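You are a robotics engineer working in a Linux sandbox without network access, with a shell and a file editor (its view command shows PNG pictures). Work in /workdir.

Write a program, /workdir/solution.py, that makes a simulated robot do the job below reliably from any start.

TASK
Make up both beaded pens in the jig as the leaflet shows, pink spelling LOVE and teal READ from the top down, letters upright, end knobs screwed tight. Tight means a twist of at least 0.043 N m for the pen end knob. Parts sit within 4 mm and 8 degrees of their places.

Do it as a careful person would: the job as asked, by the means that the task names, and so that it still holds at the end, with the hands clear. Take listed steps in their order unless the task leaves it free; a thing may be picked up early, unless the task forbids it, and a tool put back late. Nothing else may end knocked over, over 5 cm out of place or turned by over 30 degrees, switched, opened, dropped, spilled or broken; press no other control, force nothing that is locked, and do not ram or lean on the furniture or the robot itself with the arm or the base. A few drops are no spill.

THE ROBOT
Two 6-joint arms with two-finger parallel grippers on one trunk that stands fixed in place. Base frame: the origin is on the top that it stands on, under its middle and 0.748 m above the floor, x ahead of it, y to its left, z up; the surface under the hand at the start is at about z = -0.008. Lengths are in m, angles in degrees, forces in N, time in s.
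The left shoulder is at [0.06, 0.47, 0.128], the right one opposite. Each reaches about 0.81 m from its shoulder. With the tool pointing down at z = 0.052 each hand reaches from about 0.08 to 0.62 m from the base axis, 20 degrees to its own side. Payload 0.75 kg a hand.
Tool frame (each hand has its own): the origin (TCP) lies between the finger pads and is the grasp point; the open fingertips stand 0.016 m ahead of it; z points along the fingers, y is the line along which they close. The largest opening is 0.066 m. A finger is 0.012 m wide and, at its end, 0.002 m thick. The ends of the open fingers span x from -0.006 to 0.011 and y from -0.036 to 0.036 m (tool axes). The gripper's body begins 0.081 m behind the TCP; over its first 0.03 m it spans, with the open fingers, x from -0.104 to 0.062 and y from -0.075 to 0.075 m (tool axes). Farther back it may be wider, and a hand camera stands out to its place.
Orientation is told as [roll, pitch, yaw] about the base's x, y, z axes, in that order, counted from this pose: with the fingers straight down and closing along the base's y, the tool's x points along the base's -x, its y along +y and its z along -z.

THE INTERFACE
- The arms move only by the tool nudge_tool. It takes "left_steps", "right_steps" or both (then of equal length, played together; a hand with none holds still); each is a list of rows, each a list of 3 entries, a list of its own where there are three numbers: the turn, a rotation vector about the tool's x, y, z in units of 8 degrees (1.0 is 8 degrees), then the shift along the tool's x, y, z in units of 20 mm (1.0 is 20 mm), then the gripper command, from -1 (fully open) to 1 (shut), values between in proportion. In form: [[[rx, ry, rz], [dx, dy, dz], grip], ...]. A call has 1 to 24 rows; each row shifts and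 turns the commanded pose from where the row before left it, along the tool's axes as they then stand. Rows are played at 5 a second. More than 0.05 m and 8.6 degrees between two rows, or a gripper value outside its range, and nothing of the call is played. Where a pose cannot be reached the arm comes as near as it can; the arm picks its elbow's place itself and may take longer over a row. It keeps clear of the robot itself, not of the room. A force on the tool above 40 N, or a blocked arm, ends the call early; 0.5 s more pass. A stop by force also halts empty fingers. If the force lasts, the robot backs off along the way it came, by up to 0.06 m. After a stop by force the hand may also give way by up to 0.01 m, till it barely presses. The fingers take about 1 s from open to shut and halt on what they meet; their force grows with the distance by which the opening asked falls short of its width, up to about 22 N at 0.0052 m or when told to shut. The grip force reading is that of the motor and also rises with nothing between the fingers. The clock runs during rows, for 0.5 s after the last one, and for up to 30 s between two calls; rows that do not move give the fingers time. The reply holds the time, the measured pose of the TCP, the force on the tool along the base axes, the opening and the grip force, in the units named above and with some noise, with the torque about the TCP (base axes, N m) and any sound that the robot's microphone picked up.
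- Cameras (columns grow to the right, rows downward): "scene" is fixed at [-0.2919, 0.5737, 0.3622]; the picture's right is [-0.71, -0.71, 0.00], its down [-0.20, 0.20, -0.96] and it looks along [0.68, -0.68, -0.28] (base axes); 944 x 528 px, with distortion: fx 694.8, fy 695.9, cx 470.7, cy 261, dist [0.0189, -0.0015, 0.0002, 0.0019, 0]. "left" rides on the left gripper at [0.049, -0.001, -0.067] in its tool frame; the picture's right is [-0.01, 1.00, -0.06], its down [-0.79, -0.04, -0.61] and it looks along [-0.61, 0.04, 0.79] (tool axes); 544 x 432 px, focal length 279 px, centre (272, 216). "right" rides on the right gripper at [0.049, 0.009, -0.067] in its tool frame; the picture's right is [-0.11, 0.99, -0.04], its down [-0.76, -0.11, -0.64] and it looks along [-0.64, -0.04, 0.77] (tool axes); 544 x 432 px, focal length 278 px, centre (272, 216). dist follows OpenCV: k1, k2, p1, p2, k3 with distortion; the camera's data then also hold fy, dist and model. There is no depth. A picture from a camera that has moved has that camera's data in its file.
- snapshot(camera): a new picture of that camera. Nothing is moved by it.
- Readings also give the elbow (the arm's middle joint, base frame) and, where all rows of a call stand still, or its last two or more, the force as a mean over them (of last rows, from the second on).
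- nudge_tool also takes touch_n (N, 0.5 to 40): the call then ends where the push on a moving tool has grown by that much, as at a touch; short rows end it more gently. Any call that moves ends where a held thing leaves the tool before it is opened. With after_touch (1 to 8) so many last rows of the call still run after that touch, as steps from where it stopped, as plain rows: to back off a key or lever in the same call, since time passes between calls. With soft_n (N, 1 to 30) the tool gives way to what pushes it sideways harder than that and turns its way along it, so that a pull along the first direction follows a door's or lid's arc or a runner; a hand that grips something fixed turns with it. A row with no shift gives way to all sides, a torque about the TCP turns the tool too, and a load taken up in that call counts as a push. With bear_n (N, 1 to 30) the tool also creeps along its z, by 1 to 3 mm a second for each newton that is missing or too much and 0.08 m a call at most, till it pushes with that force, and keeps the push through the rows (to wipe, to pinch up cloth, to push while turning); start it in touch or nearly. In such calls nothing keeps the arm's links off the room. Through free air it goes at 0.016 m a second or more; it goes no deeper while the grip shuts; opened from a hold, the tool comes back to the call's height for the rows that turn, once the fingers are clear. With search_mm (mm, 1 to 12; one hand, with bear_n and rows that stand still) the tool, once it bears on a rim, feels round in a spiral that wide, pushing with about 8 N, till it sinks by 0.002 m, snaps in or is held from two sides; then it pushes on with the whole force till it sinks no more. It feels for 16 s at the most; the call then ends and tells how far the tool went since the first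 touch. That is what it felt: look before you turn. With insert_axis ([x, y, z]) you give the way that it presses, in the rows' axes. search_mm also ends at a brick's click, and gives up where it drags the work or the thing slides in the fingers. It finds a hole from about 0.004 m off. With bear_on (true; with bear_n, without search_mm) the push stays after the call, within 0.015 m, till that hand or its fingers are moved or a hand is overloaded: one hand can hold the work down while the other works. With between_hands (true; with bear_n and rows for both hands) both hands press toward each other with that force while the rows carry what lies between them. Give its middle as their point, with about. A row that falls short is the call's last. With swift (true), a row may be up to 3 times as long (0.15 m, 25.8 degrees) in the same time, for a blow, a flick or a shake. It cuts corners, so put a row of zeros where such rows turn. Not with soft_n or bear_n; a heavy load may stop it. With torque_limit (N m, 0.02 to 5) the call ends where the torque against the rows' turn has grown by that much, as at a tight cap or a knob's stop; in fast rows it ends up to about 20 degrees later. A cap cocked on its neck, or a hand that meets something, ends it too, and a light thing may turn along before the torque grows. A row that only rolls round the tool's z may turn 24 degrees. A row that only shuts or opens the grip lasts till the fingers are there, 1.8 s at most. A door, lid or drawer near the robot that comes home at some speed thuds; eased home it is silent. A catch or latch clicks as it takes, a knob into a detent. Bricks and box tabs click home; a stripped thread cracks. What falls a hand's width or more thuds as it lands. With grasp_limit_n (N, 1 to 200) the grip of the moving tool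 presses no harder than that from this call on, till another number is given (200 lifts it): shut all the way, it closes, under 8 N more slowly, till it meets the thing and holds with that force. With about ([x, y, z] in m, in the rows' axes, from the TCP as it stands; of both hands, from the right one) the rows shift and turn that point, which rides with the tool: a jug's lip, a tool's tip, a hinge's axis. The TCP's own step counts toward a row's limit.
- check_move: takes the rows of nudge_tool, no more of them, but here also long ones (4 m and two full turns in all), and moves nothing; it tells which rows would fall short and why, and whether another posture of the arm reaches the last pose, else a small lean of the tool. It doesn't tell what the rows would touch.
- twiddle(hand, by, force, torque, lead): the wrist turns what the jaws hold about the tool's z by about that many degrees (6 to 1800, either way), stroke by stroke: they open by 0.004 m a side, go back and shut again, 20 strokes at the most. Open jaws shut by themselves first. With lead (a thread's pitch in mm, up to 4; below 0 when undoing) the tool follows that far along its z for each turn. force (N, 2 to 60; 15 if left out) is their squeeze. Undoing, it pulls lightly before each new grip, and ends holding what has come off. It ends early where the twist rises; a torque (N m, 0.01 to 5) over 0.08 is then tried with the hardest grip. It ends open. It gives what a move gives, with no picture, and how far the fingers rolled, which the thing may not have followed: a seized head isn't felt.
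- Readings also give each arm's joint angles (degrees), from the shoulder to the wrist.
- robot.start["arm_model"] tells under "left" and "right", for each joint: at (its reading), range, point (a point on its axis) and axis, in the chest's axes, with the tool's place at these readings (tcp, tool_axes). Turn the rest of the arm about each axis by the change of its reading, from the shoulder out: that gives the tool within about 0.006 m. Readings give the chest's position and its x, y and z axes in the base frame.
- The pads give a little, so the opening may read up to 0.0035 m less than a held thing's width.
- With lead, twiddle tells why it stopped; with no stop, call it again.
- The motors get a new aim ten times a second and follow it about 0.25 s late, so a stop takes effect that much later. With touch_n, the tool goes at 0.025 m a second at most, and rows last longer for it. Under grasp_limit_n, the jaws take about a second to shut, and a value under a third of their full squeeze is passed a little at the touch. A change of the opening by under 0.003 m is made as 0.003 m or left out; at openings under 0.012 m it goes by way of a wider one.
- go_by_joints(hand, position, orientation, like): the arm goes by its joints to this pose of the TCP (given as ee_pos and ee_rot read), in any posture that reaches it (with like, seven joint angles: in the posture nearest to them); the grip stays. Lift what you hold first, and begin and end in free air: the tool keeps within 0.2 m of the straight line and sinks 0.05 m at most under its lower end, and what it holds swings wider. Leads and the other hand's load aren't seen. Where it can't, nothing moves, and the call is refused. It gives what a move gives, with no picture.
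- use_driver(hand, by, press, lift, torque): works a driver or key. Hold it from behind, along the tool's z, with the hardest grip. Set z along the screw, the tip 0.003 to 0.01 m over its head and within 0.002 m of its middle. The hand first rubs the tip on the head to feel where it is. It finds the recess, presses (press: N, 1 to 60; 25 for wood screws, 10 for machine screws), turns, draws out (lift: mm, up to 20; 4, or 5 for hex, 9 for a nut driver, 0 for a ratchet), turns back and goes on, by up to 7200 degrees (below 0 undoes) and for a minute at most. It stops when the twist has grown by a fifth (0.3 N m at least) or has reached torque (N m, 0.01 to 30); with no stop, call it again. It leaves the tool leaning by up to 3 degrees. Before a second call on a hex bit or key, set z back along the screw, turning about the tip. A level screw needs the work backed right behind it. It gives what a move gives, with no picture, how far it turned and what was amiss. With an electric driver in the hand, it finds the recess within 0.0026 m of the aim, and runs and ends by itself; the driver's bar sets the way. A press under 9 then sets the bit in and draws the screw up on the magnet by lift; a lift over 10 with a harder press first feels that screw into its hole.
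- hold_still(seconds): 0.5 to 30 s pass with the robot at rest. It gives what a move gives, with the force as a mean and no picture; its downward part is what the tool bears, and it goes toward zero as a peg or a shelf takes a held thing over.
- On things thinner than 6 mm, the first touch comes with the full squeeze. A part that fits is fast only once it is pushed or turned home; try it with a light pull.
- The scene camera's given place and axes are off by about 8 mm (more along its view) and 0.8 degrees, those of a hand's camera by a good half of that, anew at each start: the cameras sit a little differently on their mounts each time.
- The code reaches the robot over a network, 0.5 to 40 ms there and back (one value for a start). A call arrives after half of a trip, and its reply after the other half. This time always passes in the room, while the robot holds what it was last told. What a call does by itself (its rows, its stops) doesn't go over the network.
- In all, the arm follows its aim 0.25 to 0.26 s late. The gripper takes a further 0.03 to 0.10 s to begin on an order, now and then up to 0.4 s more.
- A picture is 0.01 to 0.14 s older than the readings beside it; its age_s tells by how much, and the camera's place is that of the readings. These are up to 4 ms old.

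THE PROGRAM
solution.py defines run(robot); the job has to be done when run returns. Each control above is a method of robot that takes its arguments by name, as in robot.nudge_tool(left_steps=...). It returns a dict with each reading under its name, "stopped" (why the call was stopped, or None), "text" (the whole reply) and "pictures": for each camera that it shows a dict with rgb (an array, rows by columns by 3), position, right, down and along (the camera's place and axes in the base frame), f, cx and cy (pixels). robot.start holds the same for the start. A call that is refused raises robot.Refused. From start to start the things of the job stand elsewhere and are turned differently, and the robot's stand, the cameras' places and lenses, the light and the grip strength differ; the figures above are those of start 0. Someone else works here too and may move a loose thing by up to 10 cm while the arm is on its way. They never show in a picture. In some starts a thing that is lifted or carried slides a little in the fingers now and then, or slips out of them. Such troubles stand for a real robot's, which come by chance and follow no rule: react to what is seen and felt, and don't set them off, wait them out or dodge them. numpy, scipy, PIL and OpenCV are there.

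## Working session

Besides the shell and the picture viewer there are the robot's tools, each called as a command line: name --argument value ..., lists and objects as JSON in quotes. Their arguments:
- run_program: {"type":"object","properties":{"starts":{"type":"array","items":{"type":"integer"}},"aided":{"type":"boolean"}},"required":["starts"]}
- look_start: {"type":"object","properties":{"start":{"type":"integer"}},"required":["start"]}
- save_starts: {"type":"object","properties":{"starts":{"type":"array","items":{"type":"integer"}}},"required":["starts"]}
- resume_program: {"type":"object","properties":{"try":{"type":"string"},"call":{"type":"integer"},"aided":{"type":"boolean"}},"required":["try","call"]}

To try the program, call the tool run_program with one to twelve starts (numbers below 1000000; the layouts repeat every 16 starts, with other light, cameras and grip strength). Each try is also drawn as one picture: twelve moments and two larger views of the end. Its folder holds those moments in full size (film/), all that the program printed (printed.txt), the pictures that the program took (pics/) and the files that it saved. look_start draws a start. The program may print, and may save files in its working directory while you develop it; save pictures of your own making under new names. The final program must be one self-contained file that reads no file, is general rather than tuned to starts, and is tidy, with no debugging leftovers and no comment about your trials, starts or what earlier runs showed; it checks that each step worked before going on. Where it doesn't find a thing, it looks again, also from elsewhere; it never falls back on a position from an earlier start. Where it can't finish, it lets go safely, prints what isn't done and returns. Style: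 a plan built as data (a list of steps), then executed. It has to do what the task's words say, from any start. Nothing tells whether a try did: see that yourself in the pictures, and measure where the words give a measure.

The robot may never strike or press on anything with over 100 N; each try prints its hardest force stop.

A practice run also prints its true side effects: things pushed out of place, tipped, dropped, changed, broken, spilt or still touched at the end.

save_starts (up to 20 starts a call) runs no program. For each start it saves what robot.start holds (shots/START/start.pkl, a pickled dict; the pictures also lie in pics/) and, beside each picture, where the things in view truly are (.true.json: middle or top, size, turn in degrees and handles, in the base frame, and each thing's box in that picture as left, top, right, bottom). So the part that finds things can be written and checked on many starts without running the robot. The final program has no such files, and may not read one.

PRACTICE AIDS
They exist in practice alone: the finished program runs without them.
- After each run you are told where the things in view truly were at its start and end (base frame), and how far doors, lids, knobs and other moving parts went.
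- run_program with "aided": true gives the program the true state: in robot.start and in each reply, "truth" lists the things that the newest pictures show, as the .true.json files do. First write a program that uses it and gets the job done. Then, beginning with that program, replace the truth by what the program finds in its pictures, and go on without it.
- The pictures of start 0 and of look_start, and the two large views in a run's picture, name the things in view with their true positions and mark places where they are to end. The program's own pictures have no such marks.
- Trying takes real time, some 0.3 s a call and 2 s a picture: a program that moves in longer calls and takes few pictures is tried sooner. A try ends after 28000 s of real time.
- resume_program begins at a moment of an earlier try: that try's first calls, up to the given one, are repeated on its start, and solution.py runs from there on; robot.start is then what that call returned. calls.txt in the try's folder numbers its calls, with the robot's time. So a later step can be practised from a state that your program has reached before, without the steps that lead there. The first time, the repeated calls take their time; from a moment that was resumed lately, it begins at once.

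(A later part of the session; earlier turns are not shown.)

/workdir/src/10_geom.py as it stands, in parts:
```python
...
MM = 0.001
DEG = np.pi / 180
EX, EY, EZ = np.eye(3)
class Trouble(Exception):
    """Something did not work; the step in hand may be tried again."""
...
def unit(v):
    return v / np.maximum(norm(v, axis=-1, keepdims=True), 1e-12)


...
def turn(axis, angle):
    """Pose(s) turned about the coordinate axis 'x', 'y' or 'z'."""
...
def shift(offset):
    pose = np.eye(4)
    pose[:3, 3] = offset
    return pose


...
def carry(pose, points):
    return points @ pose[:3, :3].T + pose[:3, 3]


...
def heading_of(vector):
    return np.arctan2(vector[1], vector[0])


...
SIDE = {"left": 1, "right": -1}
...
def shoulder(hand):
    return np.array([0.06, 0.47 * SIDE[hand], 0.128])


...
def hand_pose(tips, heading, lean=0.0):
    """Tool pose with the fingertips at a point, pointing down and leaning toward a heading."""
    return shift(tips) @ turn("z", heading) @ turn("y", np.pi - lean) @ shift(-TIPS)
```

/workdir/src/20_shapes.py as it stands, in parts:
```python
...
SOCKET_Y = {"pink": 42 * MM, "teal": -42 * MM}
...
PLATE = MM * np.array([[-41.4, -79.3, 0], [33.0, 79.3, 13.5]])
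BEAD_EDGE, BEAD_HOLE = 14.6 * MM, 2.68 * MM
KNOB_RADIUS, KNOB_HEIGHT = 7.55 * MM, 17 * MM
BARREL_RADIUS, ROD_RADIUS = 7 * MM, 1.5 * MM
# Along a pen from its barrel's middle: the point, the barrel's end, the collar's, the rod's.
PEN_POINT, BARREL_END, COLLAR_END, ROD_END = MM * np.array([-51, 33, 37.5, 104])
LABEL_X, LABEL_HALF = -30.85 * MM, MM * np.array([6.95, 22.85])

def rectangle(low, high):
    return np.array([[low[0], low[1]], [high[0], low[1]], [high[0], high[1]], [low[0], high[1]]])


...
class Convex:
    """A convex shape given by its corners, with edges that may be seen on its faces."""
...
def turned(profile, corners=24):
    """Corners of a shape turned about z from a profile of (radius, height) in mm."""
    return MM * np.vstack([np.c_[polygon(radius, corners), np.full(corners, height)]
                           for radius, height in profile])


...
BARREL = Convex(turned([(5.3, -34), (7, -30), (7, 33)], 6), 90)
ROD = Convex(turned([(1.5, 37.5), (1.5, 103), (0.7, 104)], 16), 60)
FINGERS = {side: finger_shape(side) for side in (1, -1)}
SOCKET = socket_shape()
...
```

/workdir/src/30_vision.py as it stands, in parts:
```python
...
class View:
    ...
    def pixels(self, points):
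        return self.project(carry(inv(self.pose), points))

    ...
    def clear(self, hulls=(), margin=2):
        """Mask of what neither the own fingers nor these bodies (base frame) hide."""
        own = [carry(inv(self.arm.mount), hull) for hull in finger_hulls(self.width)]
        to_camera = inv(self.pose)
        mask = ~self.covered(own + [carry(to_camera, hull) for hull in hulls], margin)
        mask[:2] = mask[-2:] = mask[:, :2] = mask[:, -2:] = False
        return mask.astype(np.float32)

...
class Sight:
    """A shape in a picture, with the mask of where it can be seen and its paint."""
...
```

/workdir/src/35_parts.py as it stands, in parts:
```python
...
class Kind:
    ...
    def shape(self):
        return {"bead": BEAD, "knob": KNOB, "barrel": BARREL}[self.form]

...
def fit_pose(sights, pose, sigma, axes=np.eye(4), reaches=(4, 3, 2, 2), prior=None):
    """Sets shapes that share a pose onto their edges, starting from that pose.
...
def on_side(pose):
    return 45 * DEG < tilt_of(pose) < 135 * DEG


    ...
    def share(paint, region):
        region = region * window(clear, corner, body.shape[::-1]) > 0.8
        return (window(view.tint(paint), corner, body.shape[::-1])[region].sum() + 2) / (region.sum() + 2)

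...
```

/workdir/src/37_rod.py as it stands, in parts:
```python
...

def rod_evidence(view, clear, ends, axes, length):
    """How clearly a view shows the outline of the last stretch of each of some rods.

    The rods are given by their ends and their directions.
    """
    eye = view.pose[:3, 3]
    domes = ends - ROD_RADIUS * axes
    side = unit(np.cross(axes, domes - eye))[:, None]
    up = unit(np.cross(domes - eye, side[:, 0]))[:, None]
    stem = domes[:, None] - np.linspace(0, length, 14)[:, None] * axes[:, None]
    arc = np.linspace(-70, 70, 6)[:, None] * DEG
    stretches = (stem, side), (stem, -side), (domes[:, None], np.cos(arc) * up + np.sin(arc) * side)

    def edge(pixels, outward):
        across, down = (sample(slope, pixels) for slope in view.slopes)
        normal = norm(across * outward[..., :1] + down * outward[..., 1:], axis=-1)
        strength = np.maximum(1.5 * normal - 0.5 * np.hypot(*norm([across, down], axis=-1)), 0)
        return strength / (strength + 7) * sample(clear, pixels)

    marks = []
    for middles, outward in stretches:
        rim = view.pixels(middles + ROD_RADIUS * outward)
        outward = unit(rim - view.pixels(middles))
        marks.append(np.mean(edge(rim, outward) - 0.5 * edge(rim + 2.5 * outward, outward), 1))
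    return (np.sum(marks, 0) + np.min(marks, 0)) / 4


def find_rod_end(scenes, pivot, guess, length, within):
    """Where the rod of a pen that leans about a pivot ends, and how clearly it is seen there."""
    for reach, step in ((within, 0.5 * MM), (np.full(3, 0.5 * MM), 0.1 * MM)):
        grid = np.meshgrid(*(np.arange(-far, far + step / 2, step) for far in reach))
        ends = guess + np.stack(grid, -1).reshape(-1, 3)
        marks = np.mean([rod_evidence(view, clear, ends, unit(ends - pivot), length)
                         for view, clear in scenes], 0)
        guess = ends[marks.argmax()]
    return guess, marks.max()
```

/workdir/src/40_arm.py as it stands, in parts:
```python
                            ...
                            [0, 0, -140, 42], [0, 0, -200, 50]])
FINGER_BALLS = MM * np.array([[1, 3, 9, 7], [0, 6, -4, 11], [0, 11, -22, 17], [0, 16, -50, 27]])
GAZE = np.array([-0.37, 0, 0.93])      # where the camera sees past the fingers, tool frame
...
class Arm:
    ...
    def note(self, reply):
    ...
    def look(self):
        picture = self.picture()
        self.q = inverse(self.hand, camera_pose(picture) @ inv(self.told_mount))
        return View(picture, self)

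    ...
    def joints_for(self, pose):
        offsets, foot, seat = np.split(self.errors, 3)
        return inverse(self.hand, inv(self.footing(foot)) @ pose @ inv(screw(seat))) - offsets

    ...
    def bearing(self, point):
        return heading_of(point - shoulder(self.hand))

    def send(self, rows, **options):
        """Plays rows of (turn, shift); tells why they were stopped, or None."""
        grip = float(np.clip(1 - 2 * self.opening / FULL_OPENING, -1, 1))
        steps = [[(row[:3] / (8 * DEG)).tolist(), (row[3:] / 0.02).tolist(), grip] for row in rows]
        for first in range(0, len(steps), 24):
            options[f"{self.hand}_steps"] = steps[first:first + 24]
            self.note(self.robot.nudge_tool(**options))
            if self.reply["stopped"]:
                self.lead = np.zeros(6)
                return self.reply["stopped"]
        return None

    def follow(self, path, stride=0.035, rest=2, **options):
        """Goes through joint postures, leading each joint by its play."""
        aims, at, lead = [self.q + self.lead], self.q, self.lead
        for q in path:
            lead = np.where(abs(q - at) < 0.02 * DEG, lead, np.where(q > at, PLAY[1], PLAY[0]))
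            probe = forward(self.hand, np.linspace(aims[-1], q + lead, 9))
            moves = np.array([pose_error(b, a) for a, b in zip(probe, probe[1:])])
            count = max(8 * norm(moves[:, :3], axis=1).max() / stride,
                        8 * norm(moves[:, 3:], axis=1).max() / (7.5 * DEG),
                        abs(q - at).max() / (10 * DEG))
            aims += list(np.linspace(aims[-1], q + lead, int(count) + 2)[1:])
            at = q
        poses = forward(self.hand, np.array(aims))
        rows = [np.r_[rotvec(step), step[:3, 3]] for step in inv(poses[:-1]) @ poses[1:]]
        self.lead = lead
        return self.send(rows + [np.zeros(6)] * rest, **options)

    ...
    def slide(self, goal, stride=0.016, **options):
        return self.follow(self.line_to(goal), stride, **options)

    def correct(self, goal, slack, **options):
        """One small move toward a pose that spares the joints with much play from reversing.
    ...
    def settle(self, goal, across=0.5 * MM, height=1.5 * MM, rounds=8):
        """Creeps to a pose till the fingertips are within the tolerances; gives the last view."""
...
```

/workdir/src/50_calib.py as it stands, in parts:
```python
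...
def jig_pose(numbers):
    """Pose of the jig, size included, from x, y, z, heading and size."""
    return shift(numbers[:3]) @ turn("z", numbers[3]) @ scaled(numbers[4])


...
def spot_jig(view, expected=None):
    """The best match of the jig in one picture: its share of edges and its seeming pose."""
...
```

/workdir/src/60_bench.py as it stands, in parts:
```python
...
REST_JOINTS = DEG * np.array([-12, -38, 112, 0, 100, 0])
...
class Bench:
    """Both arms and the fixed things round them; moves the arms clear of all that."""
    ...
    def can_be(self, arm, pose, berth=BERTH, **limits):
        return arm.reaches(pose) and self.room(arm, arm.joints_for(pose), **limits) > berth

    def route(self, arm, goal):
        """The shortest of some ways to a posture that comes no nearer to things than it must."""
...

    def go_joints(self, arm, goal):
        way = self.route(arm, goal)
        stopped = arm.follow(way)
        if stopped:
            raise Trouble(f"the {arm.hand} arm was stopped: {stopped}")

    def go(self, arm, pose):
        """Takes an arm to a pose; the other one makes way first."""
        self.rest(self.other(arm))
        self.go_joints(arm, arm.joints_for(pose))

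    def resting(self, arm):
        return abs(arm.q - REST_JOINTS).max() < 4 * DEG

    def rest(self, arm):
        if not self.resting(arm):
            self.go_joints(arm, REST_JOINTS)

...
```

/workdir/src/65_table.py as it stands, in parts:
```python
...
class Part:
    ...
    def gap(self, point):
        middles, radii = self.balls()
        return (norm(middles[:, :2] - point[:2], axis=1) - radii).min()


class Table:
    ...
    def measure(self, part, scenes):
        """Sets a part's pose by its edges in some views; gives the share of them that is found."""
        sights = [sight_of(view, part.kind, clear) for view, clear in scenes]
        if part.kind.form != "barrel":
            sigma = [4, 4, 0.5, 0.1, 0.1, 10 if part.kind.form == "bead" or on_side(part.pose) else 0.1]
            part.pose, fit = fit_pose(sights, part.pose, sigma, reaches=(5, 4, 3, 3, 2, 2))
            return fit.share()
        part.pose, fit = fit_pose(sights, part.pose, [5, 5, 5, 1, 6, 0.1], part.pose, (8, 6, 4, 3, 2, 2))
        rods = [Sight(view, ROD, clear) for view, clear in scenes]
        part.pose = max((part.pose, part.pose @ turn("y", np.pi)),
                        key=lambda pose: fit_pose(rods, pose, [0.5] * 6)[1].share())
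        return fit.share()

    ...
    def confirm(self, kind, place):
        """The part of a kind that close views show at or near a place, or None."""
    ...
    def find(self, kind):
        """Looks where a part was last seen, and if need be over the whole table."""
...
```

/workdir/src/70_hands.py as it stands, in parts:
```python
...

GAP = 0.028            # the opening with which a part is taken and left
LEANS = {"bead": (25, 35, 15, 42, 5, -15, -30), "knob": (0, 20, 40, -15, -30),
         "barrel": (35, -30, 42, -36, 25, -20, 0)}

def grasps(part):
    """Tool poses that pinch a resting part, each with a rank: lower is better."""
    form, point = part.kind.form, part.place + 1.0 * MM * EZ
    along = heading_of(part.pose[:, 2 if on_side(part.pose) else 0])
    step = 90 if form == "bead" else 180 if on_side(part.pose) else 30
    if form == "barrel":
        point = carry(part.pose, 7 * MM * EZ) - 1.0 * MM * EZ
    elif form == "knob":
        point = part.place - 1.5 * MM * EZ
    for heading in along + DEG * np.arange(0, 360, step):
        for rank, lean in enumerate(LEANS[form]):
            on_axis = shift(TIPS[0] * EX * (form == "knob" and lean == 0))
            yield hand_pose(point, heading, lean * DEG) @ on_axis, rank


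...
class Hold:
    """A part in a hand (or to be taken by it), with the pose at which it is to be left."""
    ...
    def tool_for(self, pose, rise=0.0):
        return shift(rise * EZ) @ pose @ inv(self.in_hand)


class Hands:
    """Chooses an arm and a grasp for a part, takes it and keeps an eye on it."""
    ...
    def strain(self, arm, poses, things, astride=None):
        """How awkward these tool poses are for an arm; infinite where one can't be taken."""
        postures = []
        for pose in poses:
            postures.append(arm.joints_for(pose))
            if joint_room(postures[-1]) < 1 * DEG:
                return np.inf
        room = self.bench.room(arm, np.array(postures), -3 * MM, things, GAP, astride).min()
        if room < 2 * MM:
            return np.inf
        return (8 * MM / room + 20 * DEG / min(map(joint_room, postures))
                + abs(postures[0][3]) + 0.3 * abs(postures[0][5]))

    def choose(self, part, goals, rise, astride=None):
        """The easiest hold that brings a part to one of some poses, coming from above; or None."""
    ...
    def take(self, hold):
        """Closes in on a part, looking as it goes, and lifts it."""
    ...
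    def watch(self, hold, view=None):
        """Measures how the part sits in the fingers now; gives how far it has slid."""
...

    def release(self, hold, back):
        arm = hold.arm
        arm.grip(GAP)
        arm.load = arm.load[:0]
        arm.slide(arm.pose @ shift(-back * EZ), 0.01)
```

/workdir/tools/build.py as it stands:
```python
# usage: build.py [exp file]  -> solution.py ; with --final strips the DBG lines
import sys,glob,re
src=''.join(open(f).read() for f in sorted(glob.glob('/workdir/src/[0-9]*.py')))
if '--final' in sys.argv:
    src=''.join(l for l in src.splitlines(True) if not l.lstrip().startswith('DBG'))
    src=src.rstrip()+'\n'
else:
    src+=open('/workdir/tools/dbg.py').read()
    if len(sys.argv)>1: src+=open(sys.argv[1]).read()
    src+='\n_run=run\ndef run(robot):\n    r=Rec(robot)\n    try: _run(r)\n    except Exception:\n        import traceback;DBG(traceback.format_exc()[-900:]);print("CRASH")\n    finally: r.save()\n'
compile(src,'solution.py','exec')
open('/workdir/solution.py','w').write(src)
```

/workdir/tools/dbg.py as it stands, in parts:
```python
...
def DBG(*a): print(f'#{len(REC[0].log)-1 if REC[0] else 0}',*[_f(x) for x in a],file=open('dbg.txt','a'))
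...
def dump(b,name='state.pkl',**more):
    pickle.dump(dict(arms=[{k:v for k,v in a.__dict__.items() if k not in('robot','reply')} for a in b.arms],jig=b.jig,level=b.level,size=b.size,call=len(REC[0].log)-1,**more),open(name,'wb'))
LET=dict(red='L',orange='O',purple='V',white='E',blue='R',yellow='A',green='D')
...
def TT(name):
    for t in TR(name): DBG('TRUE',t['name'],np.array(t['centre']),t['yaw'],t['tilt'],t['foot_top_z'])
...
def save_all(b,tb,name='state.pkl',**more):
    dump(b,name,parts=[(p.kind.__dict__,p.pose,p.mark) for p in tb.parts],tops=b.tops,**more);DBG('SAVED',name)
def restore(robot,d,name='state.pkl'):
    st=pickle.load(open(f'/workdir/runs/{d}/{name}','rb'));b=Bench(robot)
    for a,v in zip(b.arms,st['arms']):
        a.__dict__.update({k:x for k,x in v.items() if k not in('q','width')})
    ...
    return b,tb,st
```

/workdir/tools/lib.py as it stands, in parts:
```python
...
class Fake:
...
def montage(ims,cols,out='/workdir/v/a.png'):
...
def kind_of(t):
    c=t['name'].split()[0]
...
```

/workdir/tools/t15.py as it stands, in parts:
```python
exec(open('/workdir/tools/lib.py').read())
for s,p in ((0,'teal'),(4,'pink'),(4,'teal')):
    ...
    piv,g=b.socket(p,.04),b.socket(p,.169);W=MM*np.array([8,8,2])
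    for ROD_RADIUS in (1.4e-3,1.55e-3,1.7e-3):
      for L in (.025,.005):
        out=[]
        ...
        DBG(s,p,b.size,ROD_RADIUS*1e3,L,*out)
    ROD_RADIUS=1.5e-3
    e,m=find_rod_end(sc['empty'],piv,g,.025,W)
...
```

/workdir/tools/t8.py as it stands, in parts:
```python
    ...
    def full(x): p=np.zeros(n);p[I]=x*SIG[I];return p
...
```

```bash
cd /workdir && sed -i 's/(1.4e-3,1.55e-3,1.7e-3)/(1.7e-3,1.8e-3,1.9e-3,2e-3,2.1e-3)/; s/for L in (.025,.005)/for L in (.025,)/; s/ROD_RADIUS=1.5e-3/ROD_RADIUS=1.85e-3/' tools/t15.py && python tools/t15.py
```

```text
0 teal 0.965 1.7 0.025 empty [1.9 4.3 0.3] 0.62 held [2.1 4.5 0.] 0.664
0 teal 0.965 1.8 0.025 empty [1.9 4.3 0.2] 0.635 held [2. 4.4 0.1] 0.669
0 teal 0.965 1.9 0.025 empty [1.8 4.2 0.3] 0.65 held [1.9 4.5 0.2] 0.658
0 teal 0.965 2. 0.025 empty [1.9 4.2 0.3] 0.652 held [2. 4.5 0.3] 0.634
0 teal 0.965 2.1 0.025 empty [1.9 4.1 0.2] 0.64 held [2. 4.4 0.4] 0.597
    203 right -0. 0.754 0.393
    205 right -0.2 0.55 0.34
    207 right -0. 0.742 0.235
    209 right -0.1 0.599 0.323
    211 right 0.1 0.606 0.332
    237 right -0.3 0.641 0.282
    239 right -0.2 0.662 0.283
    241 right -0.1 0.683 0.29
4 pink 0.959 1.7 0.025 empty [-4. -0.8 -0.1] 0.529
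4 pink 0.959 1.8 0.025 empty [-4. -0.9 0.] 0.557
4 pink 0.959 1.9 0.025 empty [-4. -0.9 0.] 0.564
4 pink 0.959 2. 0.025 empty [-4.1 -1.1 0.1] 0.564
4 pink 0.959 2.1 0.025 empty [-4.2 -1.2 0.1] 0.552
    173 right -0.2 0.581 0.374
    176 right -0.3 0.502 0.344
    178 right 0.1 0.685 0.316
    180 right 0.1 0.53 0.268
    182 right -0. 0.652 0.187
4 teal 0.959 1.7 0.025 empty [-2.6 -2.9 -0.6] 0.44 held [-3.4 -2.9 0.] 0.487
4 teal 0.959 1.8 0.025 empty [-2.6 -3.1 -0.6] 0.44 held [-3.4 -2.8 -0.2] 0.51
4 teal 0.959 1.9 0.025 empty [-2.8 -3.1 -0.5] 0.441 held [-3.4 -3. 0.] 0.521
4 teal 0.959 2. 0.025 empty [-3.8 -3.2 -0.3] 0.456 held [-3.3 -2.9 -0.3] 0.52
4 teal 0.959 2.1 0.025 empty [-3.7 -3.1 -0.4] 0.465 held [-3.4 -3. -0.2] 0.512
    184 right -0. 0.663 0.343
    186 right -0. 0.443 0.443
    188 right 0.2 0.492 0.41
    190 right 0.4 0.601 0.212
    192 right 0.9 0.389 0.267
    243 right 0.8 0.403 0.258
    245 right 0.9 0.495 0.23
    247 right 0.8 0.487 0.332
0.7447235584259033
```

```bash
cd /workdir && python - <<'EOF'
p='src/20_shapes.py';s=open(p).read()
s=s.replace("BARREL_RADIUS, ROD_RADIUS = 7 * MM, 1.5 * MM","ROD_RADIUS = 2 * MM")
s=s.replace('''# Along a pen from its barrel's middle: the point, the barrel's end, the collar's, the rod's.
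PEN_POINT, BARREL_END, COLLAR_END, ROD_END = MM * np.array([-51, 33, 37.5, 104])
''','''PEN_SEAT = 65 * MM                             # a seated barrel's middle, above the table
COLLAR_END, ROD_END = 37.5 * MM, 104 * MM      # along a pen from its barrel's middle
''')
s=s.replace('''ROD = Convex(turned([(1.5, 37.5), (1.5, 103), (0.7, 104)], 16), 60)
''','')
open(p,'w').write(s)

p='src/37_rod.py';s=open(p).read()
s=s.replace("def rod_evidence(view, clear, ends, axes, length):","def rod_evidence(view, clear, ends, axes, length):")
s=s.replace("The rods are given by their ends and their directions.","The rods are given by their ends and their axes, whose length is the size of the set.")
s=s.replace("rim = view.pixels(middles + ROD_RADIUS * outward)","rim = view.pixels(middles + ROD_RADIUS * norm(axes[0]) * outward)")
s=s.replace("def find_rod_end(scenes, pivot, guess, length, within):","def find_rod_end(scenes, pen, length, within):")
s=s.replace('''    """Where the rod of a pen that leans about a pivot ends, and how clearly it is seen there."""
''','''    """Where the rod ends of a pen that has about this pose, and how clearly it is seen there."""
    pivot, guess = carry(pen, np.outer([-25 * MM, ROD_END], EZ))
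''').replace("unit(ends - pivot), length)","norm(pen[:3, 2]) * unit(ends - pivot), length)")
open(p,'w').write(s)

p='src/65_table.py';s=open(p).read()
s=s.replace('''        rods = [Sight(view, ROD, clear) for view, clear in scenes]
''','').replace("key=lambda pose: fit_pose(rods, pose, [0.5] * 6)[1].share())","key=lambda pen: find_rod_end(scenes, pen, 0.06, np.full(3, 2 * MM))[1])")
open(p,'w').write(s)

p='src/40_arm.py';s=open(p).read()
s=s.replace('''        """Plays rows of (turn, shift); tells why they were stopped, or None."""''','''        """Plays rows of (turn, shift)."""''')
s=s.replace('''                return self.reply["stopped"]
        return None
''','''                raise Trouble(self.reply["stopped"])
''')
s=s.replace("        return self.send(rows +","        self.send(rows +").replace("        return self.follow(","        self.follow(")
open(p,'w').write(s)
p='src/60_bench.py';s=open(p).read()
s=s.replace('''    def go_joints(self, arm, goal):
        way = self.route(arm, goal)
        stopped = arm.follow(way)
        if stopped:
            raise Trouble(f"the {arm.hand} arm was stopped: {stopped}")

''','').replace("self.go_joints(arm, arm.joints_for(pose))","arm.follow(self.route(arm, arm.joints_for(pose)))").replace("self.go_joints(arm, REST_JOINTS)","arm.follow(self.route(arm, REST_JOINTS))")
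s=s.replace('''    def resting(self, arm):
        return abs(arm.q - REST_JOINTS).max() < 4 * DEG

''','').replace("if not self.resting(arm):","if abs(arm.q - REST_JOINTS).max() > 4 * DEG:")
open(p,'w').write(s)

p='src/70_hands.py';s=open(p).read()
s=s.replace('"barrel": (35, -30, 42, -36, 25, -20, 0)}','"barrel": (-30, -36, -20, -10, 5)}')
s=s.replace('''    step = 90 if form == "bead" else 180 if on_side(part.pose) else 30
''','''    step = {"bead": 90, "knob": 180 if on_side(part.pose) else 30, "barrel": 360}[form]
''')
s=s.replace('''    def release(self''','''    def lower(self, hold, goal, stride, push=6):
        """Lowers the part to a pose unless it bears on something; gives how far it stays short."""
        arm, start = hold.arm, hold.pose[:3, 3] - goal[:3, 3]
        free, slack = arm.force[2], np.r_[0.4 * MM, 0.4 * MM, 1 * MM, np.full(3, 1 * DEG)]
        for _ in range(6 + int(2 * start[2] / stride)):
            short = hold.pose[2, 3] - goal[2, 3]
            DBG("  lower", short / MM, (hold.pose[:2, 3] - goal[:2, 3] - start[:2] * short / start[2]) / MM, arm.force, arm.width)
            if short < 0.6 * MM or arm.force[2] - free > push:
                break
            arm.correct(hold.tool_for(shift(start * max(short - stride, 0) / start[2]) @ goal), slack)
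        return hold.pose[2, 3] - goal[2, 3]

    def release(self''')
open(p,'w').write(s)
EOF
cat > src/80_job.py <<'EOF'
# ---------------------------------------------------------------- the steps of the job

class Job:
    def __init__(self, bench, table, hands):
        self.bench, self.table, self.hands = bench, table, hands

    def on_axis(self, pen, height):
        """The upright pose on a socket's axis, at a nominal height above the table."""
        return self.bench.jig @ shift([0, SOCKET_Y[pen], height])

    def sight_rod(self, hold, pen, length):
        """Finds the end of a standing pen's rod from three places, with a part in the hand."""
        arm, seated = hold.arm, self.on_axis(pen, PEN_SEAT)
        above = carry(seated, ROD_END * EZ) + 0.024 * EZ
        working = hold.tool_for(hold.goal, above[2] - hold.goal[2, 3])
        leaning = [hand_pose(above, arm.bearing(above) + aside * DEG, 40 * DEG) for aside in (0, -30, 30)]
        for pose in [working] * int(working[2, 0] < -0.2) + leaning:
            places = [pose @ shift(aside * EY) for aside in (-0.035, 0.035, 0)]
            if all(self.bench.can_be(arm, place, 3 * MM) for place in places):
                break
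        else:
            raise Trouble(f"no place from which to see the {pen} rod")
        scenes = []
        for place in places:
            self.bench.go(arm, place)
            view = arm.look()
            self.hands.watch(hold, view)
            scenes.append((view, view.clear([carry(hold.pose, hold.part.kind.shape.corners)])))
        end, mark = find_rod_end(scenes, seated, length, MM * np.array([8, 8, 1.5]))
        DBG("rod", (end - carry(seated, ROD_END * EZ)) / MM, mark)
        if mark < 0.3:
            raise Trouble(f"the end of the {pen} rod is not seen")
        return end

    def thread(self, kind, pen, height):
        hands, size = self.hands, self.bench.size
        goals = [self.on_axis(pen, height) @ turn("z", k * 90 * DEG) for k in range(4)]
        bare = PEN_SEAT + ROD_END - height
        hold = hands.choose(self.table.find(kind), goals, bare + 0.024, pen)
        arm = hold.arm
        DBG(arm.hand, arm.joints_for(hold.tool_for(hold.part.pose)) / DEG, arm.joints_for(hold.tool_for(hold.goal)) / DEG)
        hands.take(hold)
        self.thread_held(hold, pen, bare)

    def thread_held(self, hold, pen, bare):
        hands, size, arm = self.hands, self.bench.size, hold.arm
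        for attempt in range(5):
            end = self.sight_rod(hold, pen, min(bare, 0.025))
            touching = shift(end + size * BEAD_EDGE / 2 * EZ - hold.goal[:3, 3]) @ hold.goal
            arm.slide(hold.tool_for(touching, 6 * MM), 0.008)
            hands.watch(hold, arm.settle(hold.tool_for(touching, 2.5 * MM), 0.4 * MM, 1 * MM))
            if hands.lower(hold, shift(-8 * MM * EZ) @ touching, 2 * MM) < 2 * MM:
                break
            arm.look()
            arm.slide(shift(0.015 * EZ) @ arm.pose, 0.008)
        hands.watch(hold)
        hands.lower(hold, hold.goal, 5 * MM)
        hands.watch(hold)
        hands.release(hold, bare + 0.024)
        arm.look()


EOF
cat > exp/e7.py <<'EOF'
def run(robot):
    b,tb,st=restore(robot,'015_start4');H=Hands(b,tb);J=Job(b,tb,H)
    hand,k,ih,goal=st['hold'];a=b.arms[hand=='right']
    h=Hold(a,Part(Kind(**k),goal,1),ih,goal)
    J.thread_held(h,'teal',.059);TT('green');TT('teal')
    for i,c in enumerate(('yellow','white','blue')):
        J.thread(Kind('bead',c,LET[c]),'teal',.1098+BEAD_EDGE*(i+1));TT(c);TT('teal')
    save_all(b,tb)
EOF
python tools/build.py exp/e7.py
```

```text
(no output)
```

resume_program --try "015_start4" --call 247 --aided true

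```text
start 4: the program ran to its end; ended at 462 s after 105 calls; force stops 0; side effects: none; picture: runs/016_start4/film.png
truly, at the start (base frame, m): pink pen barrel middle [0.281, 0.126, 0.01], turned 83.0 degrees; white letter bead middle [0.433, -0.151, 0.001], turned -36.0 degrees; purple letter bead middle [0.462, -0.226, 0.001], turned -148.0 degrees; orange letter bead middle [0.424, -0.198, 0.001], turned -47.0 degrees; red letter bead middle [0.457, -0.09, 0.001], turned -52.0 degrees; teal pen barrel middle [0.325, 0.117, 0.011], turned -98.0 degrees; green letter bead middle [0.408, -0.288, 0.001], turned 65.0 degrees; yellow letter bead middle [0.278, -0.012, 0.001], turned 68.0 degrees; white letter bead middle [0.471, -0.128, 0.001], turned -130.0 degrees; blue letter bead middle [0.302, -0.092, 0.001], turned -114.0 degrees; pen end knob middle [0.42, -0.116, 0.002], turned -136.0 degrees; pen end knob middle [0.527, 0.114, 0.002], turned 34.0 degrees; pen rest middle [0.305, 0.126, 0.001], turned -97.0 degrees; leaflet middle [0.61, -0.166, 0.121], turned -97.0 degrees; flower type block middle [0.362, 0.283, 0.005], turned -48.0 degrees; letter b type block middle [0.428, 0.325, 0.005], turned -50.0 degrees
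truly, at the end (base frame, m): pink pen barrel middle [0.358, -0.089, 0.082], turned -36.0 degrees; white letter bead middle [0.433, -0.151, 0.001], turned -36.0 degrees; purple letter bead middle [0.462, -0.226, 0.001], turned -148.0 degrees; orange letter bead middle [0.424, -0.198, 0.001], turned -47.0 degrees; red letter bead middle [0.457, -0.09, 0.001], turned -52.0 degrees; teal pen barrel middle [0.351, -0.169, 0.081], turned 84.0 degrees; green letter bead middle [0.352, -0.169, 0.098], turned -7.0 degrees; yellow letter bead middle [0.351, -0.169, 0.113], turned 83.0 degrees; white letter bead middle [0.471, -0.128, 0.001], turned -130.0 degrees; blue letter bead middle [0.302, -0.092, 0.001], turned -114.0 degrees; pen end knob middle [0.42, -0.116, 0.002], turned -136.0 degrees; pen end knob middle [0.527, 0.114, 0.002], turned 34.0 degrees; leaflet middle [0.61, -0.166, 0.121], turned -97.0 degrees; letter x type block middle [0.312, 0.474, 0.005], turned -128.0 degrees; letter l type block middle [0.285, 0.416, 0.006], turned -133.0 degrees; letter i type block middle [0.371, 0.457, 0.006], turned -62.0 degrees
CRASH
```

```bash
cd /workdir && cut -c1-150 runs/016_start4/dbg.txt | head -50; grep -v "lower\|watch" runs/016_start4/dbg.txt | cut -c1-170 | tail -n +4
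```

```text
#4 watch 0.013 0.822 0.866 [3.511 -0.054 16.264] [-0.007 0.021 -0.003] [0.002 0.016 -0.002]
#6 watch 0.013 0.807 0.869 [3.454 -0.049 16.388] [-0.057 0.005 0.124] [0.002 0.114 -0.002]
#8 watch 0.013 0.816 0.893 [3.493 -0.035 16.302] [0.038 0.014 -0.086] [0.002 0.015 -0.003]
#8 rod [-3.4 -3.2 0.1] 0.533
#14 watch 0.013 0.823 0.889 [3.538 -0.044 16.221] [0.045 -0.009 -0.08] [0.001 0.029 -0.001]
#14   lower 11.296 [0. 0.] [1.3 -0.1 0.2] 0.013
#15   lower 9.867 [1.596 0.053] [2.8 1.9 0.1] 0.013
#16   lower 5.946 [-0.689 -0.102] [2.7 1.8 0.5] 0.013
#17   lower 5.469 [-0.331 0.24] [1.4 2.7 0.8] 0.013
#18   lower 4.969 [-0.236 0.062] [2.6 1. 1.] 0.013
#19   lower 1.879 [-0.516 -0.13] [3.1 1.7 0.5] 0.013
#20   lower 0.213 [-0.058 0.41] [3.5 0.4 -0.3] 0.013
#21 watch 0.013 0.813 0.884 [3.515 -0.034 16.187] [-0.023 0.01 -0.034] [0.004 -0.344 -0.005]
#21   lower 56.121 [0. 0.] [3.5 0.4 -0.3] 0.013
#22   lower 48.284 [0.214 -0.113] [-1.4 0.6 0.] 0.013
#23   lower 42.641 [0.091 -0.125] [-2.3 -0.3 0.2] 0.013
#24   lower 38.838 [-0.163 -0.241] [1. 0.7 1.7] 0.013
#25   lower 35.231 [0.202 0.871] [-0.7 -0.6 1.7] 0.013
#26   lower 29.844 [-0.324 0.021] [0.1 0.1 0.6] 0.013
#27   lower 26.152 [-0.156 0.337] [-0.6 0.3 2.1] 0.013
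#28   lower 20.793 [0.629 -0.698] [-0.7 -0.2 1.] 0.013
#29   lower 16.482 [-0.337 -0.427] [0.1 0.4 1.6] 0.013
#30   lower 11.096 [0.108 -0.092] [0.6 -0.2 1.4] 0.013
#31   lower 5.776 [-0.601 1.159] [1.1 -0.3 0.9] 0.013
#32   lower 0.721 [0.131 -0.163] [0.5 0.1 1.9] 0.013
#33   lower 0.32 [-0.195 -0.283] [0.3 0.2 1.3] 0.013
#34 watch 0.013 0.712 0.659 [3.532 0.138 16.204] [0.017 0.172 0.017] [0.003 0.146 -0.002]
#37 TRUE green letter bead [0.352 -0.17 0.099] -7. 0 (0.091 0.106)
#37 TRUE teal pen barrel [0.351 -0.169 0.082] 84. 0 (0.007 0.156)
#41 confirm yellow A bead [0.28 -0.012 0.002] 0.801 0.832 ()
#41 choose yellow A bead 3.21
#41 right [63.974 28.894 91.559 1.612 45.326 -1.377] [40.767 7.003 101.424 12.03 61.621 -44.9]
#43 close in 0.91 0.847 [0.28 -0.012 0.001]
#48 close in 0.916 0.824 [0.281 -0.012 0.001]
#59 watch 0.013 0.892 0.679 [2.471 0.003 16.694] [-0.27 0.003 0.219] [0.004 0.576 -0.003]
#61 watch 0.013 0.898 0.701 [2.404 -0.098 16.853] [-0.066 -0.101 0.158] [0.002 -0.408 -0.003]
#63 watch 0.013 0.885 0.663 [2.204 -0.097 17.214] [-0.2 0.001 0.361] [0.002 -0.207 -0.003]
#65 watch 0.013 0.866 0.792 [2.734 -0.025 16.374] [0.53 0.072 -0.841] [-0.002 1.16 -0.001]
#65 rod [-0.4 -0.1 -0.5] 0.476
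#79 watch 0.013 0.905 0.751 [2.857 0.002 16.101] [0.123 0.026 -0.272] [0. -0.217 0.001]
#79   lower 9.874 [0. 0.] [2.7 1.9 0.6] 0.013
#80   lower 9.798 [-0.006 -0.153] [1.2 1.9 -0.4] 0.013
#81   lower 9. [-0.098 0.056] [2.4 1.7 1.3] 0.013
#82   lower 5.211 [-0.352 0.773] [2.2 2.1 0.7] 0.013
#83   lower 3.814 [-0.417 0.584] [2.6 2.8 0.5] 0.013
#84   lower 0.827 [0.676 -0.973] [2.6 1. 0.7] 0.013
#85   lower 0.824 [0.671 -0.973] [2. 0.7 -0.1] 0.013
#86   lower -0.562 [0.313 0.145] [3.1 1.7 0.7] 0.013
#87 watch 0.013 0.907 0.766 [2.955 0.016 15.859] [0.098 0.015 -0.242] [0. -0.124 0.002]
#87   lower 41.092 [0. 0.] [3.1 1.7 0.7] 0.013
#41 confirm yellow A bead [0.28 -0.012 0.002] 0.801 0.832 ()
#41 choose yellow A bead 3.21
#41 right [63.974 28.894 91.559 1.612 45.326 -1.377] [40.767 7.003 101.424 12.03 61.621 -44.9]
#43 close in 0.91 0.847 [0.28 -0.012 0.001]
#48 close in 0.916 0.824 [0.281 -0.012 0.001]
#65 rod [-0.4 -0.1 -0.5] 0.476
#101 TRUE yellow letter bead [0.351 -0.169 0.113] 83. 0 (0.106 0.12)
#101 TRUE teal pen barrel [0.351 -0.169 0.081] 84. 0 (0.007 0.156)
#105 confirm white E bead [0.436 -0.151 0.002] 0.828 0.853 ()
#105 choose white E bead inf
#105 Traceback (most recent call last):
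  File "solution.py", line 1546, in run
    try: _run(r)
         ~~~~^^^
  File "solution.py", line 1540, in run
    J.thread(Kind('bead',c,LET[c]),'teal',.1098+BEAD_EDGE*(i+1));TT(c);TT('teal')
    ~~~~~~~~^^^^^^^^^^^^^^^^^^^^^^^^^^^^^^^^^^^^^^^^^^^^^^^^^^^^
  File "solution.py", line 1463, in thread
    arm = hold.arm
          ^^^^^^^^
AttributeError: 'NoneType' object has no attribute 'arm'
```

```bash
cd /workdir && cat > exp/e7.py <<'EOF'
def run(robot):
    b,tb,st=restore(robot,'015_start4');H=Hands(b,tb);J=Job(b,tb,H)
    hand,k,ih,goal=st['hold'];a=b.arms[hand=='right']
    h=Hold(a,Part(Kind(**k),goal,1),ih,goal)
    J.thread_held(h,'teal',.059);TT('green');TT('teal')
    for i,c in enumerate(('yellow','purple','blue')):
        J.thread(Kind('bead',c,LET[c]),'teal',.1098+BEAD_EDGE*(i+1));TT(c);TT('teal')
    save_all(b,tb,'beads.pkl')
    LEANS['knob']=(0,)
    part=tb.confirm(Kind('knob','gold'),np.array([.42,-.116,0]));tb.parts=[p for p in tb.parts if p.gap(part.place)>0]+[part]
    h=H.choose(part,[J.on_axis('teal',.172)@turn('z',k*30*DEG) for k in range(12)],.02,'teal');a=h.arm
    DBG(a.hand,a.joints_for(h.tool_for(part.pose))/DEG,a.joints_for(h.tool_for(h.goal))/DEG)
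    H.take(h);end=J.sight_rod(h,'teal',.004)
    touching=shift(end+b.size*KNOB_HEIGHT/2*EZ-h.goal[:3,3])@h.goal
    b.go(a,h.tool_for(touching,.015));H.watch(h);a.slide(h.tool_for(touching,.005),.008)
    H.watch(h,a.settle(h.tool_for(touching,2.5*MM),.4*MM,1*MM));TT('knob');TT('teal')
    save_all(b,tb,hold=(a.hand,part.kind.__dict__,h.in_hand,touching))
    H.lower(h,shift(-.009*EZ)@touching,1.5*MM);a.look();TT('knob');TT('teal')
    for i in range(4):
        r=robot.twiddle(hand=a.hand,by=360,lead=.7,torque=.06);a.note(r);a.look();DBG([l for l in r['text'].splitlines() if not l.startswith(('left','chest'))]);TT('knob');TT('teal')
        if r['stopped']: break
EOF
python tools/build.py exp/e7.py
```

```text
(no output)
```

resume_program --try "015_start4" --call 247 --aided true

```text
start 4: the program ran to its end; ended at 465 s after 111 calls; force stops 0; side effects: none; picture: runs/017_start4/film.png
truly, at the start (base frame, m): pink pen barrel middle [0.281, 0.126, 0.01], turned 83.0 degrees; white letter bead middle [0.433, -0.151, 0.001], turned -36.0 degrees; purple letter bead middle [0.462, -0.226, 0.001], turned -148.0 degrees; orange letter bead middle [0.424, -0.198, 0.001], turned -47.0 degrees; red letter bead middle [0.457, -0.09, 0.001], turned -52.0 degrees; teal pen barrel middle [0.325, 0.117, 0.011], turned -98.0 degrees; green letter bead middle [0.408, -0.288, 0.001], turned 65.0 degrees; yellow letter bead middle [0.278, -0.012, 0.001], turned 68.0 degrees; white letter bead middle [0.471, -0.128, 0.001], turned -130.0 degrees; blue letter bead middle [0.302, -0.092, 0.001], turned -114.0 degrees; pen end knob middle [0.42, -0.116, 0.002], turned -136.0 degrees; pen end knob middle [0.527, 0.114, 0.002], turned 34.0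 degrees; pen rest middle [0.305, 0.126, 0.001], turned -97.0 degrees; leaflet middle [0.61, -0.166, 0.121], turned -97.0 degrees; flower type block middle [0.362, 0.283, 0.005], turned -48.0 degrees; letter b type block middle [0.428, 0.325, 0.005], turned -50.0 degrees
truly, at the end (base frame, m): pink pen barrel middle [0.358, -0.089, 0.082], turned -36.0 degrees; white letter bead middle [0.433, -0.151, 0.001], turned -36.0 degrees; purple letter bead middle [0.462, -0.226, 0.001], turned -148.0 degrees; orange letter bead middle [0.424, -0.198, 0.001], turned -47.0 degrees; red letter bead middle [0.457, -0.09, 0.001], turned -52.0 degrees; teal pen barrel middle [0.352, -0.169, 0.081], turned 84.0 degrees; green letter bead middle [0.351, -0.169, 0.098], turned -6.0 degrees; yellow letter bead middle [0.352, -0.169, 0.113], turned 84.0 degrees; white letter bead middle [0.471, -0.128, 0.001], turned -130.0 degrees; blue letter bead middle [0.302, -0.092, 0.001], turned -114.0 degrees; pen end knob middle [0.42, -0.116, 0.002], turned -136.0 degrees; pen end knob middle [0.527, 0.114, 0.002], turned 34.0 degrees; leaflet middle [0.61, -0.166, 0.121], turned -97.0 degrees; letter x type block middle [0.312, 0.474, 0.005], turned -128.0 degrees; letter l type block middle [0.285, 0.416, 0.006], turned -133.0 degrees; letter i type block middle [0.371, 0.457, 0.006], turned -62.0 degrees
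CRASH
```

```bash
cd /workdir && sed '/SAVED beads/q' runs/017_start4/dbg.txt | grep  "rod\|TRUE\|choose\|Err" | cut -c1-170; sed -n '/SAVED beads/,$p' runs/017_start4/dbg.txt | cut -c1-700
```

```text
#8 rod [-3.4 -2.3 -0.8] 0.538
#37 TRUE green letter bead [0.351 -0.169 0.099] -6. 0 (0.091 0.106)
#37 TRUE teal pen barrel [0.352 -0.169 0.081] 84. 0 (0.007 0.156)
#41 choose yellow A bead 3.236
#69 rod [0.1 0.3 0.1] 0.502
#107 TRUE yellow letter bead [0.352 -0.169 0.113] 84. 0 (0.106 0.12)
#107 TRUE teal pen barrel [0.352 -0.169 0.081] 84. 0 (0.007 0.156)
#111 choose purple V bead inf
AttributeError: 'NoneType' object has no attribute 'arm'
```

```bash
cd /workdir && ls shots | tr '\n' ' '; ls shots/0/pics; cat tools/lay.py; python -c "
import json
t=json.load(open('shots/0/pics/000_scene.true.json'));print(type(t), (t if isinstance(t,list) else t['things'])[:1],[x for x in (t if isinstance(t,list) else t['things']) if 'leaf' in x['name'] or 'rest' in x['name']])"
```

```text
0 1 10 11 12 13 14 15 2 3 4 5 6 7 8 9 000_left.json
000_left.png
000_left.true.json
000_right.json
000_right.png
000_right.true.json
000_scene.json
000_scene.png
000_scene.true.json
import json,glob,pickle
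for s in range(16):
    th={}
    for c in ['scene','left','right']:
        for t in json.load(open(f'shots/{s}/pics/000_{c}.true.json'))['things']:
            th[(t['name'],tuple(t['centre']))]=t
    d=pickle.load(open(f'shots/{s}/start.pkl','rb'))
    print('==',s,d['left_ee_pos'],d['right_ee_pos'],d['pictures']['scene']['position'])
    print('; '.join(f"{t['name'].replace(' letter bead','').replace(' pen barrel','P')} {t['centre'][0]:.3f},{t['centre'][1]:.3f} y{t['yaw']:.0f}"+(f" t{t['tilt']}" if t['tilt'] else '') for k,t in sorted(th.items())))
    print({t['name'][:8]:(t['size'],t['foot_top_z']) for k,t in sorted(th.items()) if t['name'] in('red letter bead','pen end knob','pink pen barrel')})
<class 'dict'> [{'name': 'pink pen barrel', 'centre': [0.219, 0.216, 0.009], 'size': [0.012, 0.013, 0.15], 'yaw': 60.0, 'tilt': 90, 'foot_top_z': [0.003, 0.015], 'box': [290, 406, 441, 435]}] [{'name': 'pen rest', 'centre': [0.251, 0.221, -0.001], 'size': [0.108, 0.089, 0.015], 'yaw': -119.0, 'tilt': 0, 'foot_top_z': [-0.008, 0.006], 'box': [290, 394, 406, 456]}, {'name': 'leaflet', 'centre': [0.589, 0.005, 0.122], 'size': [0.415, 0.19, 0.262], 'yaw': -93.0, 'tilt': 0, 'foot_top_z': [-0.008, 0.253], 'box': [161, 112, 471, 350]}]
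```

```bash
cd /workdir && cat > tools/mklay.py <<'EOF'
exec(open('/workdir/tools/lib.py').read())
import json
J={0:(.351,-.041),1:(.34,-.352),2:(.348,-.078),3:(.343,.009),4:(.356,-.129),5:(.357,-.106),6:(.346,.014),7:(.352,.02),8:(.35,.055),9:(.345,-.049),10:(.37,-.198),11:(.343,.012),13:(.353,-.021)}
out={}
for s in range(16):
    th={}
    def add(ts):
        for t in ts: th.setdefault((t['name'],round(t['centre'][0],2),round(t['centre'][1],2)),t)
    for c in ['scene','left','right']: add(json.load(open(f'shots/{s}/pics/000_{c}.true.json'))['things'])
    if s<12:
        for l in pickle.load(open(f'runs/008_start{s}/log.pkl','rb')):
            d=l[2] if isinstance(l,tuple) else l
            add(d.get('truth',[]))
    d=pickle.load(open(f'shots/{s}/start.pkl','rb'))
    b=Bench(Fake([d]));best=max((spot_jig(a.look()) for a in b.arms),key=lambda r:r[0])
    T=list(th.values());size=[t['size'][2] for t in T if 'barrel' in t['name']][0]/.155;level=[t['foot_top_z'][0] for t in T if 'bead' in t['name']][0]
    jig=np.r_[J.get(s,best[1][:2,3] if best[1] is not None else (0,0)),level,heading_of(best[1][:,0]) if best[0]>.4 else 0,size]
    out[s]=(jig,T)
    lf=[t for t in T if t['name']=='leaflet'];lf=min(lf,key=lambda t:abs(t['centre'][1]-jig[1]))
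    DBG(s,best[0],jig,sum(kind_of(t) is not None for t in T),'foot',lf['centre'][0]-lf['size'][1]/2,lf['centre'][1],lf['yaw'],'maxx',max(t['centre'][0] for t in T if kind_of(t)))
pickle.dump(out,open('tools/layouts.pkl','wb'))
EOF
python tools/mklay.py; cat > tools/drawlay.py <<'EOF'
exec(open('/workdir/tools/lib.py').read())
ims=[]
for s,(jig,T) in pickle.load(open('tools/layouts.pkl','rb')).items():
    im=np.full((230,380,3),255,np.uint8);P=lambda p:np.int32(np.c_[190-np.asarray(p)[:,1]*320,225-np.asarray(p)[:,0]*320])
    for t in T:
        k=kind_of(t);sz=np.array(t['size'][:2])/2
        if k and k.form=='barrel': continue
        c=carry(shift(t['centre'])@turn('z',t['yaw']*DEG),np.c_[rectangle(-sz,sz),np.zeros(4)])
        cv2.fillConvexPoly(im,P(c),(200,200,200) if not k else (0,0,255) if k.form=='knob' else (200,0,0))
    cv2.fillConvexPoly(im,P(carry(jig_pose(jig),np.c_[rectangle(*PLATE),np.zeros(4)])),(0,120,180))
    for h in SIDE: cv2.circle(im,P([shoulder(h)])[0],15,(0,0,0));cv2.circle(im,P([shoulder(h)])[0],int(.595*320),(0,160,0))
    cv2.putText(im,str(s),(3,14),0,.5,(0,0,0));im[:,-1]=0;im[-1]=0;ims.append(im)
montage(ims,4)
EOF
python tools/drawlay.py
```

```text
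0 0. [0.351 -0.041 -0.008 0. 0.968] 12 foot 0.494 0.005 -93. maxx 0.438
1 0. [0.34 -0.352 -0.003 0. 1.032] 12 foot 0.508 -0.313 -84. maxx 0.459
2 0. [0.348 -0.078 -0.003 0. 1.039] 12 foot 0.518 -0.024 -91. maxx 0.47
3 0.89 [0.343 0.009 -0.006 0.127 1.] 12 foot 0.498 0.099 -84. maxx 0.522
4 0. [0.356 -0.129 -0.006 0. 0.961] 12 foot 0.518 -0.166 -97. maxx 0.527
5 0.89 [0.357 -0.106 -0.002 0.035 1.013] 12 foot 0.48 -0.235 -100. maxx 0.423
6 0.866 [0.346 0.014 -0.001 -0.001 1.065] 12 foot 0.493 -0.055 -87. maxx 0.493
7 0.901 [0.352 0.02 -0.009 0.099 0.981] 12 foot 0.509 0.088 -82. maxx 0.473
8 0.897 [0.35 0.055 -0.008 0.064 1.058] 12 foot 0.495 0.175 -84. maxx 0.53
9 0. [0.345 -0.049 -0.006 0. 1.058] 12 foot 0.516 0.036 -92. maxx 0.487
10 0. [0.37 -0.198 -0.007 0. 0.948] 12 foot 0.465 0.557 -83. maxx 0.496
11 0. [0.343 0.012 -0.007 0. 0.929] 12 foot 0.492 0.016 -90. maxx 0.442
12 0.897 [0.364 0.04 -0.001 0.049 0.948] 12 foot 0.523 0.035 -83. maxx 0.482
13 0.873 [0.353 -0.021 -0.005 -0.061 1.006] 12 foot 0.518 -0.06 -91. maxx 0.47
14 0. [0. 0. -0.008 0. 0.929] 12 foot 0.504 -0.122 -84. maxx 0.45
15 0.832 [0.356 -0.001 -0.001 0.023 1.065] 11 foot 0.51 -0.008 -91. maxx 0.473
```

View /workdir/v/a.png

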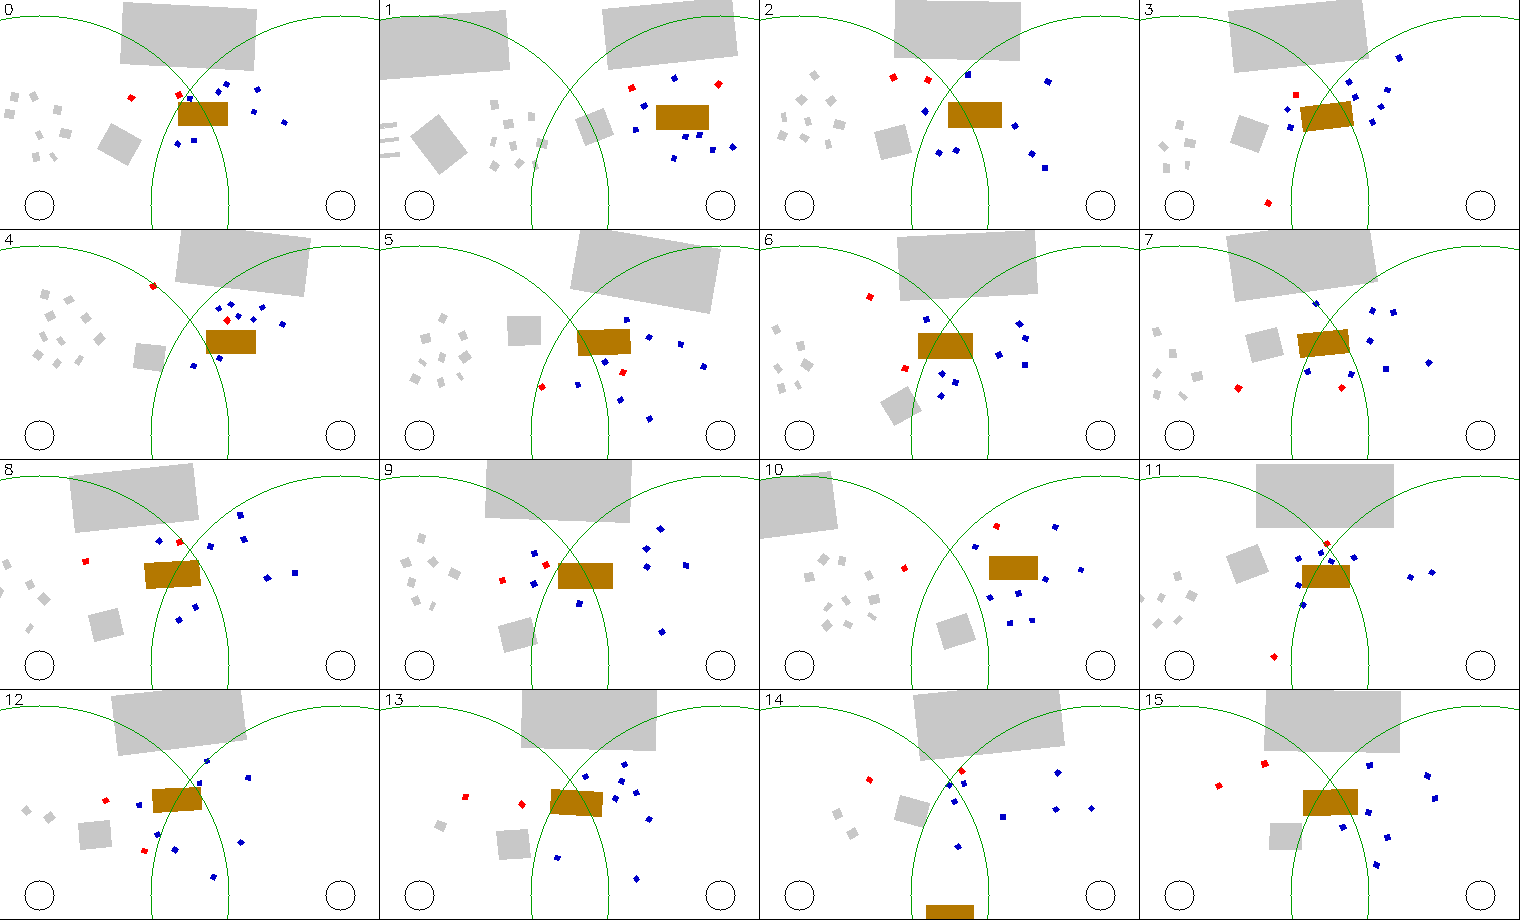

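```bash
cd /workdir && python - <<'EOF'
p='src/40_arm.py';s=open(p).read()
s=s.replace('''FINGER_BALLS = MM * np.array([[1, 3, 9, 7], [0, 6, -4, 11], [0, 11, -22, 17], [0, 16, -50, 27]])''','''FINGER_BALLS = MM * np.array([[1, 1, 14, 3], [6, 1, 14, 3], [-1, 2.5, 8, 4.5], [6, 2.5, 8, 4.5],
                              [-2, 5, 0, 6.5], [6, 5, 0, 6.5], [1, 7, -12, 13], [0, 12, -28, 18],
                              [0, 16, -50, 27]])''')
open(p,'w').write(s)
p='src/70_hands.py';s=open(p).read()
s=s.replace("np.array(postures), -3 * MM, things","np.array(postures), -2 * MM, things").replace("GAP = 0.028 ","GAP = 0.026 ")
s=s.replace("point = part.place - 1.5 * MM * EZ","point = part.place - 4 * MM * EZ")
open(p,'w').write(s)
EOF
sed -i "s/    hand,k,ih,goal=st\['hold'\]/    b.front=.5;hand,k,ih,goal=st['hold']/" exp/e7.py; python tools/build.py exp/e7.py
```

```text
(no output)
```

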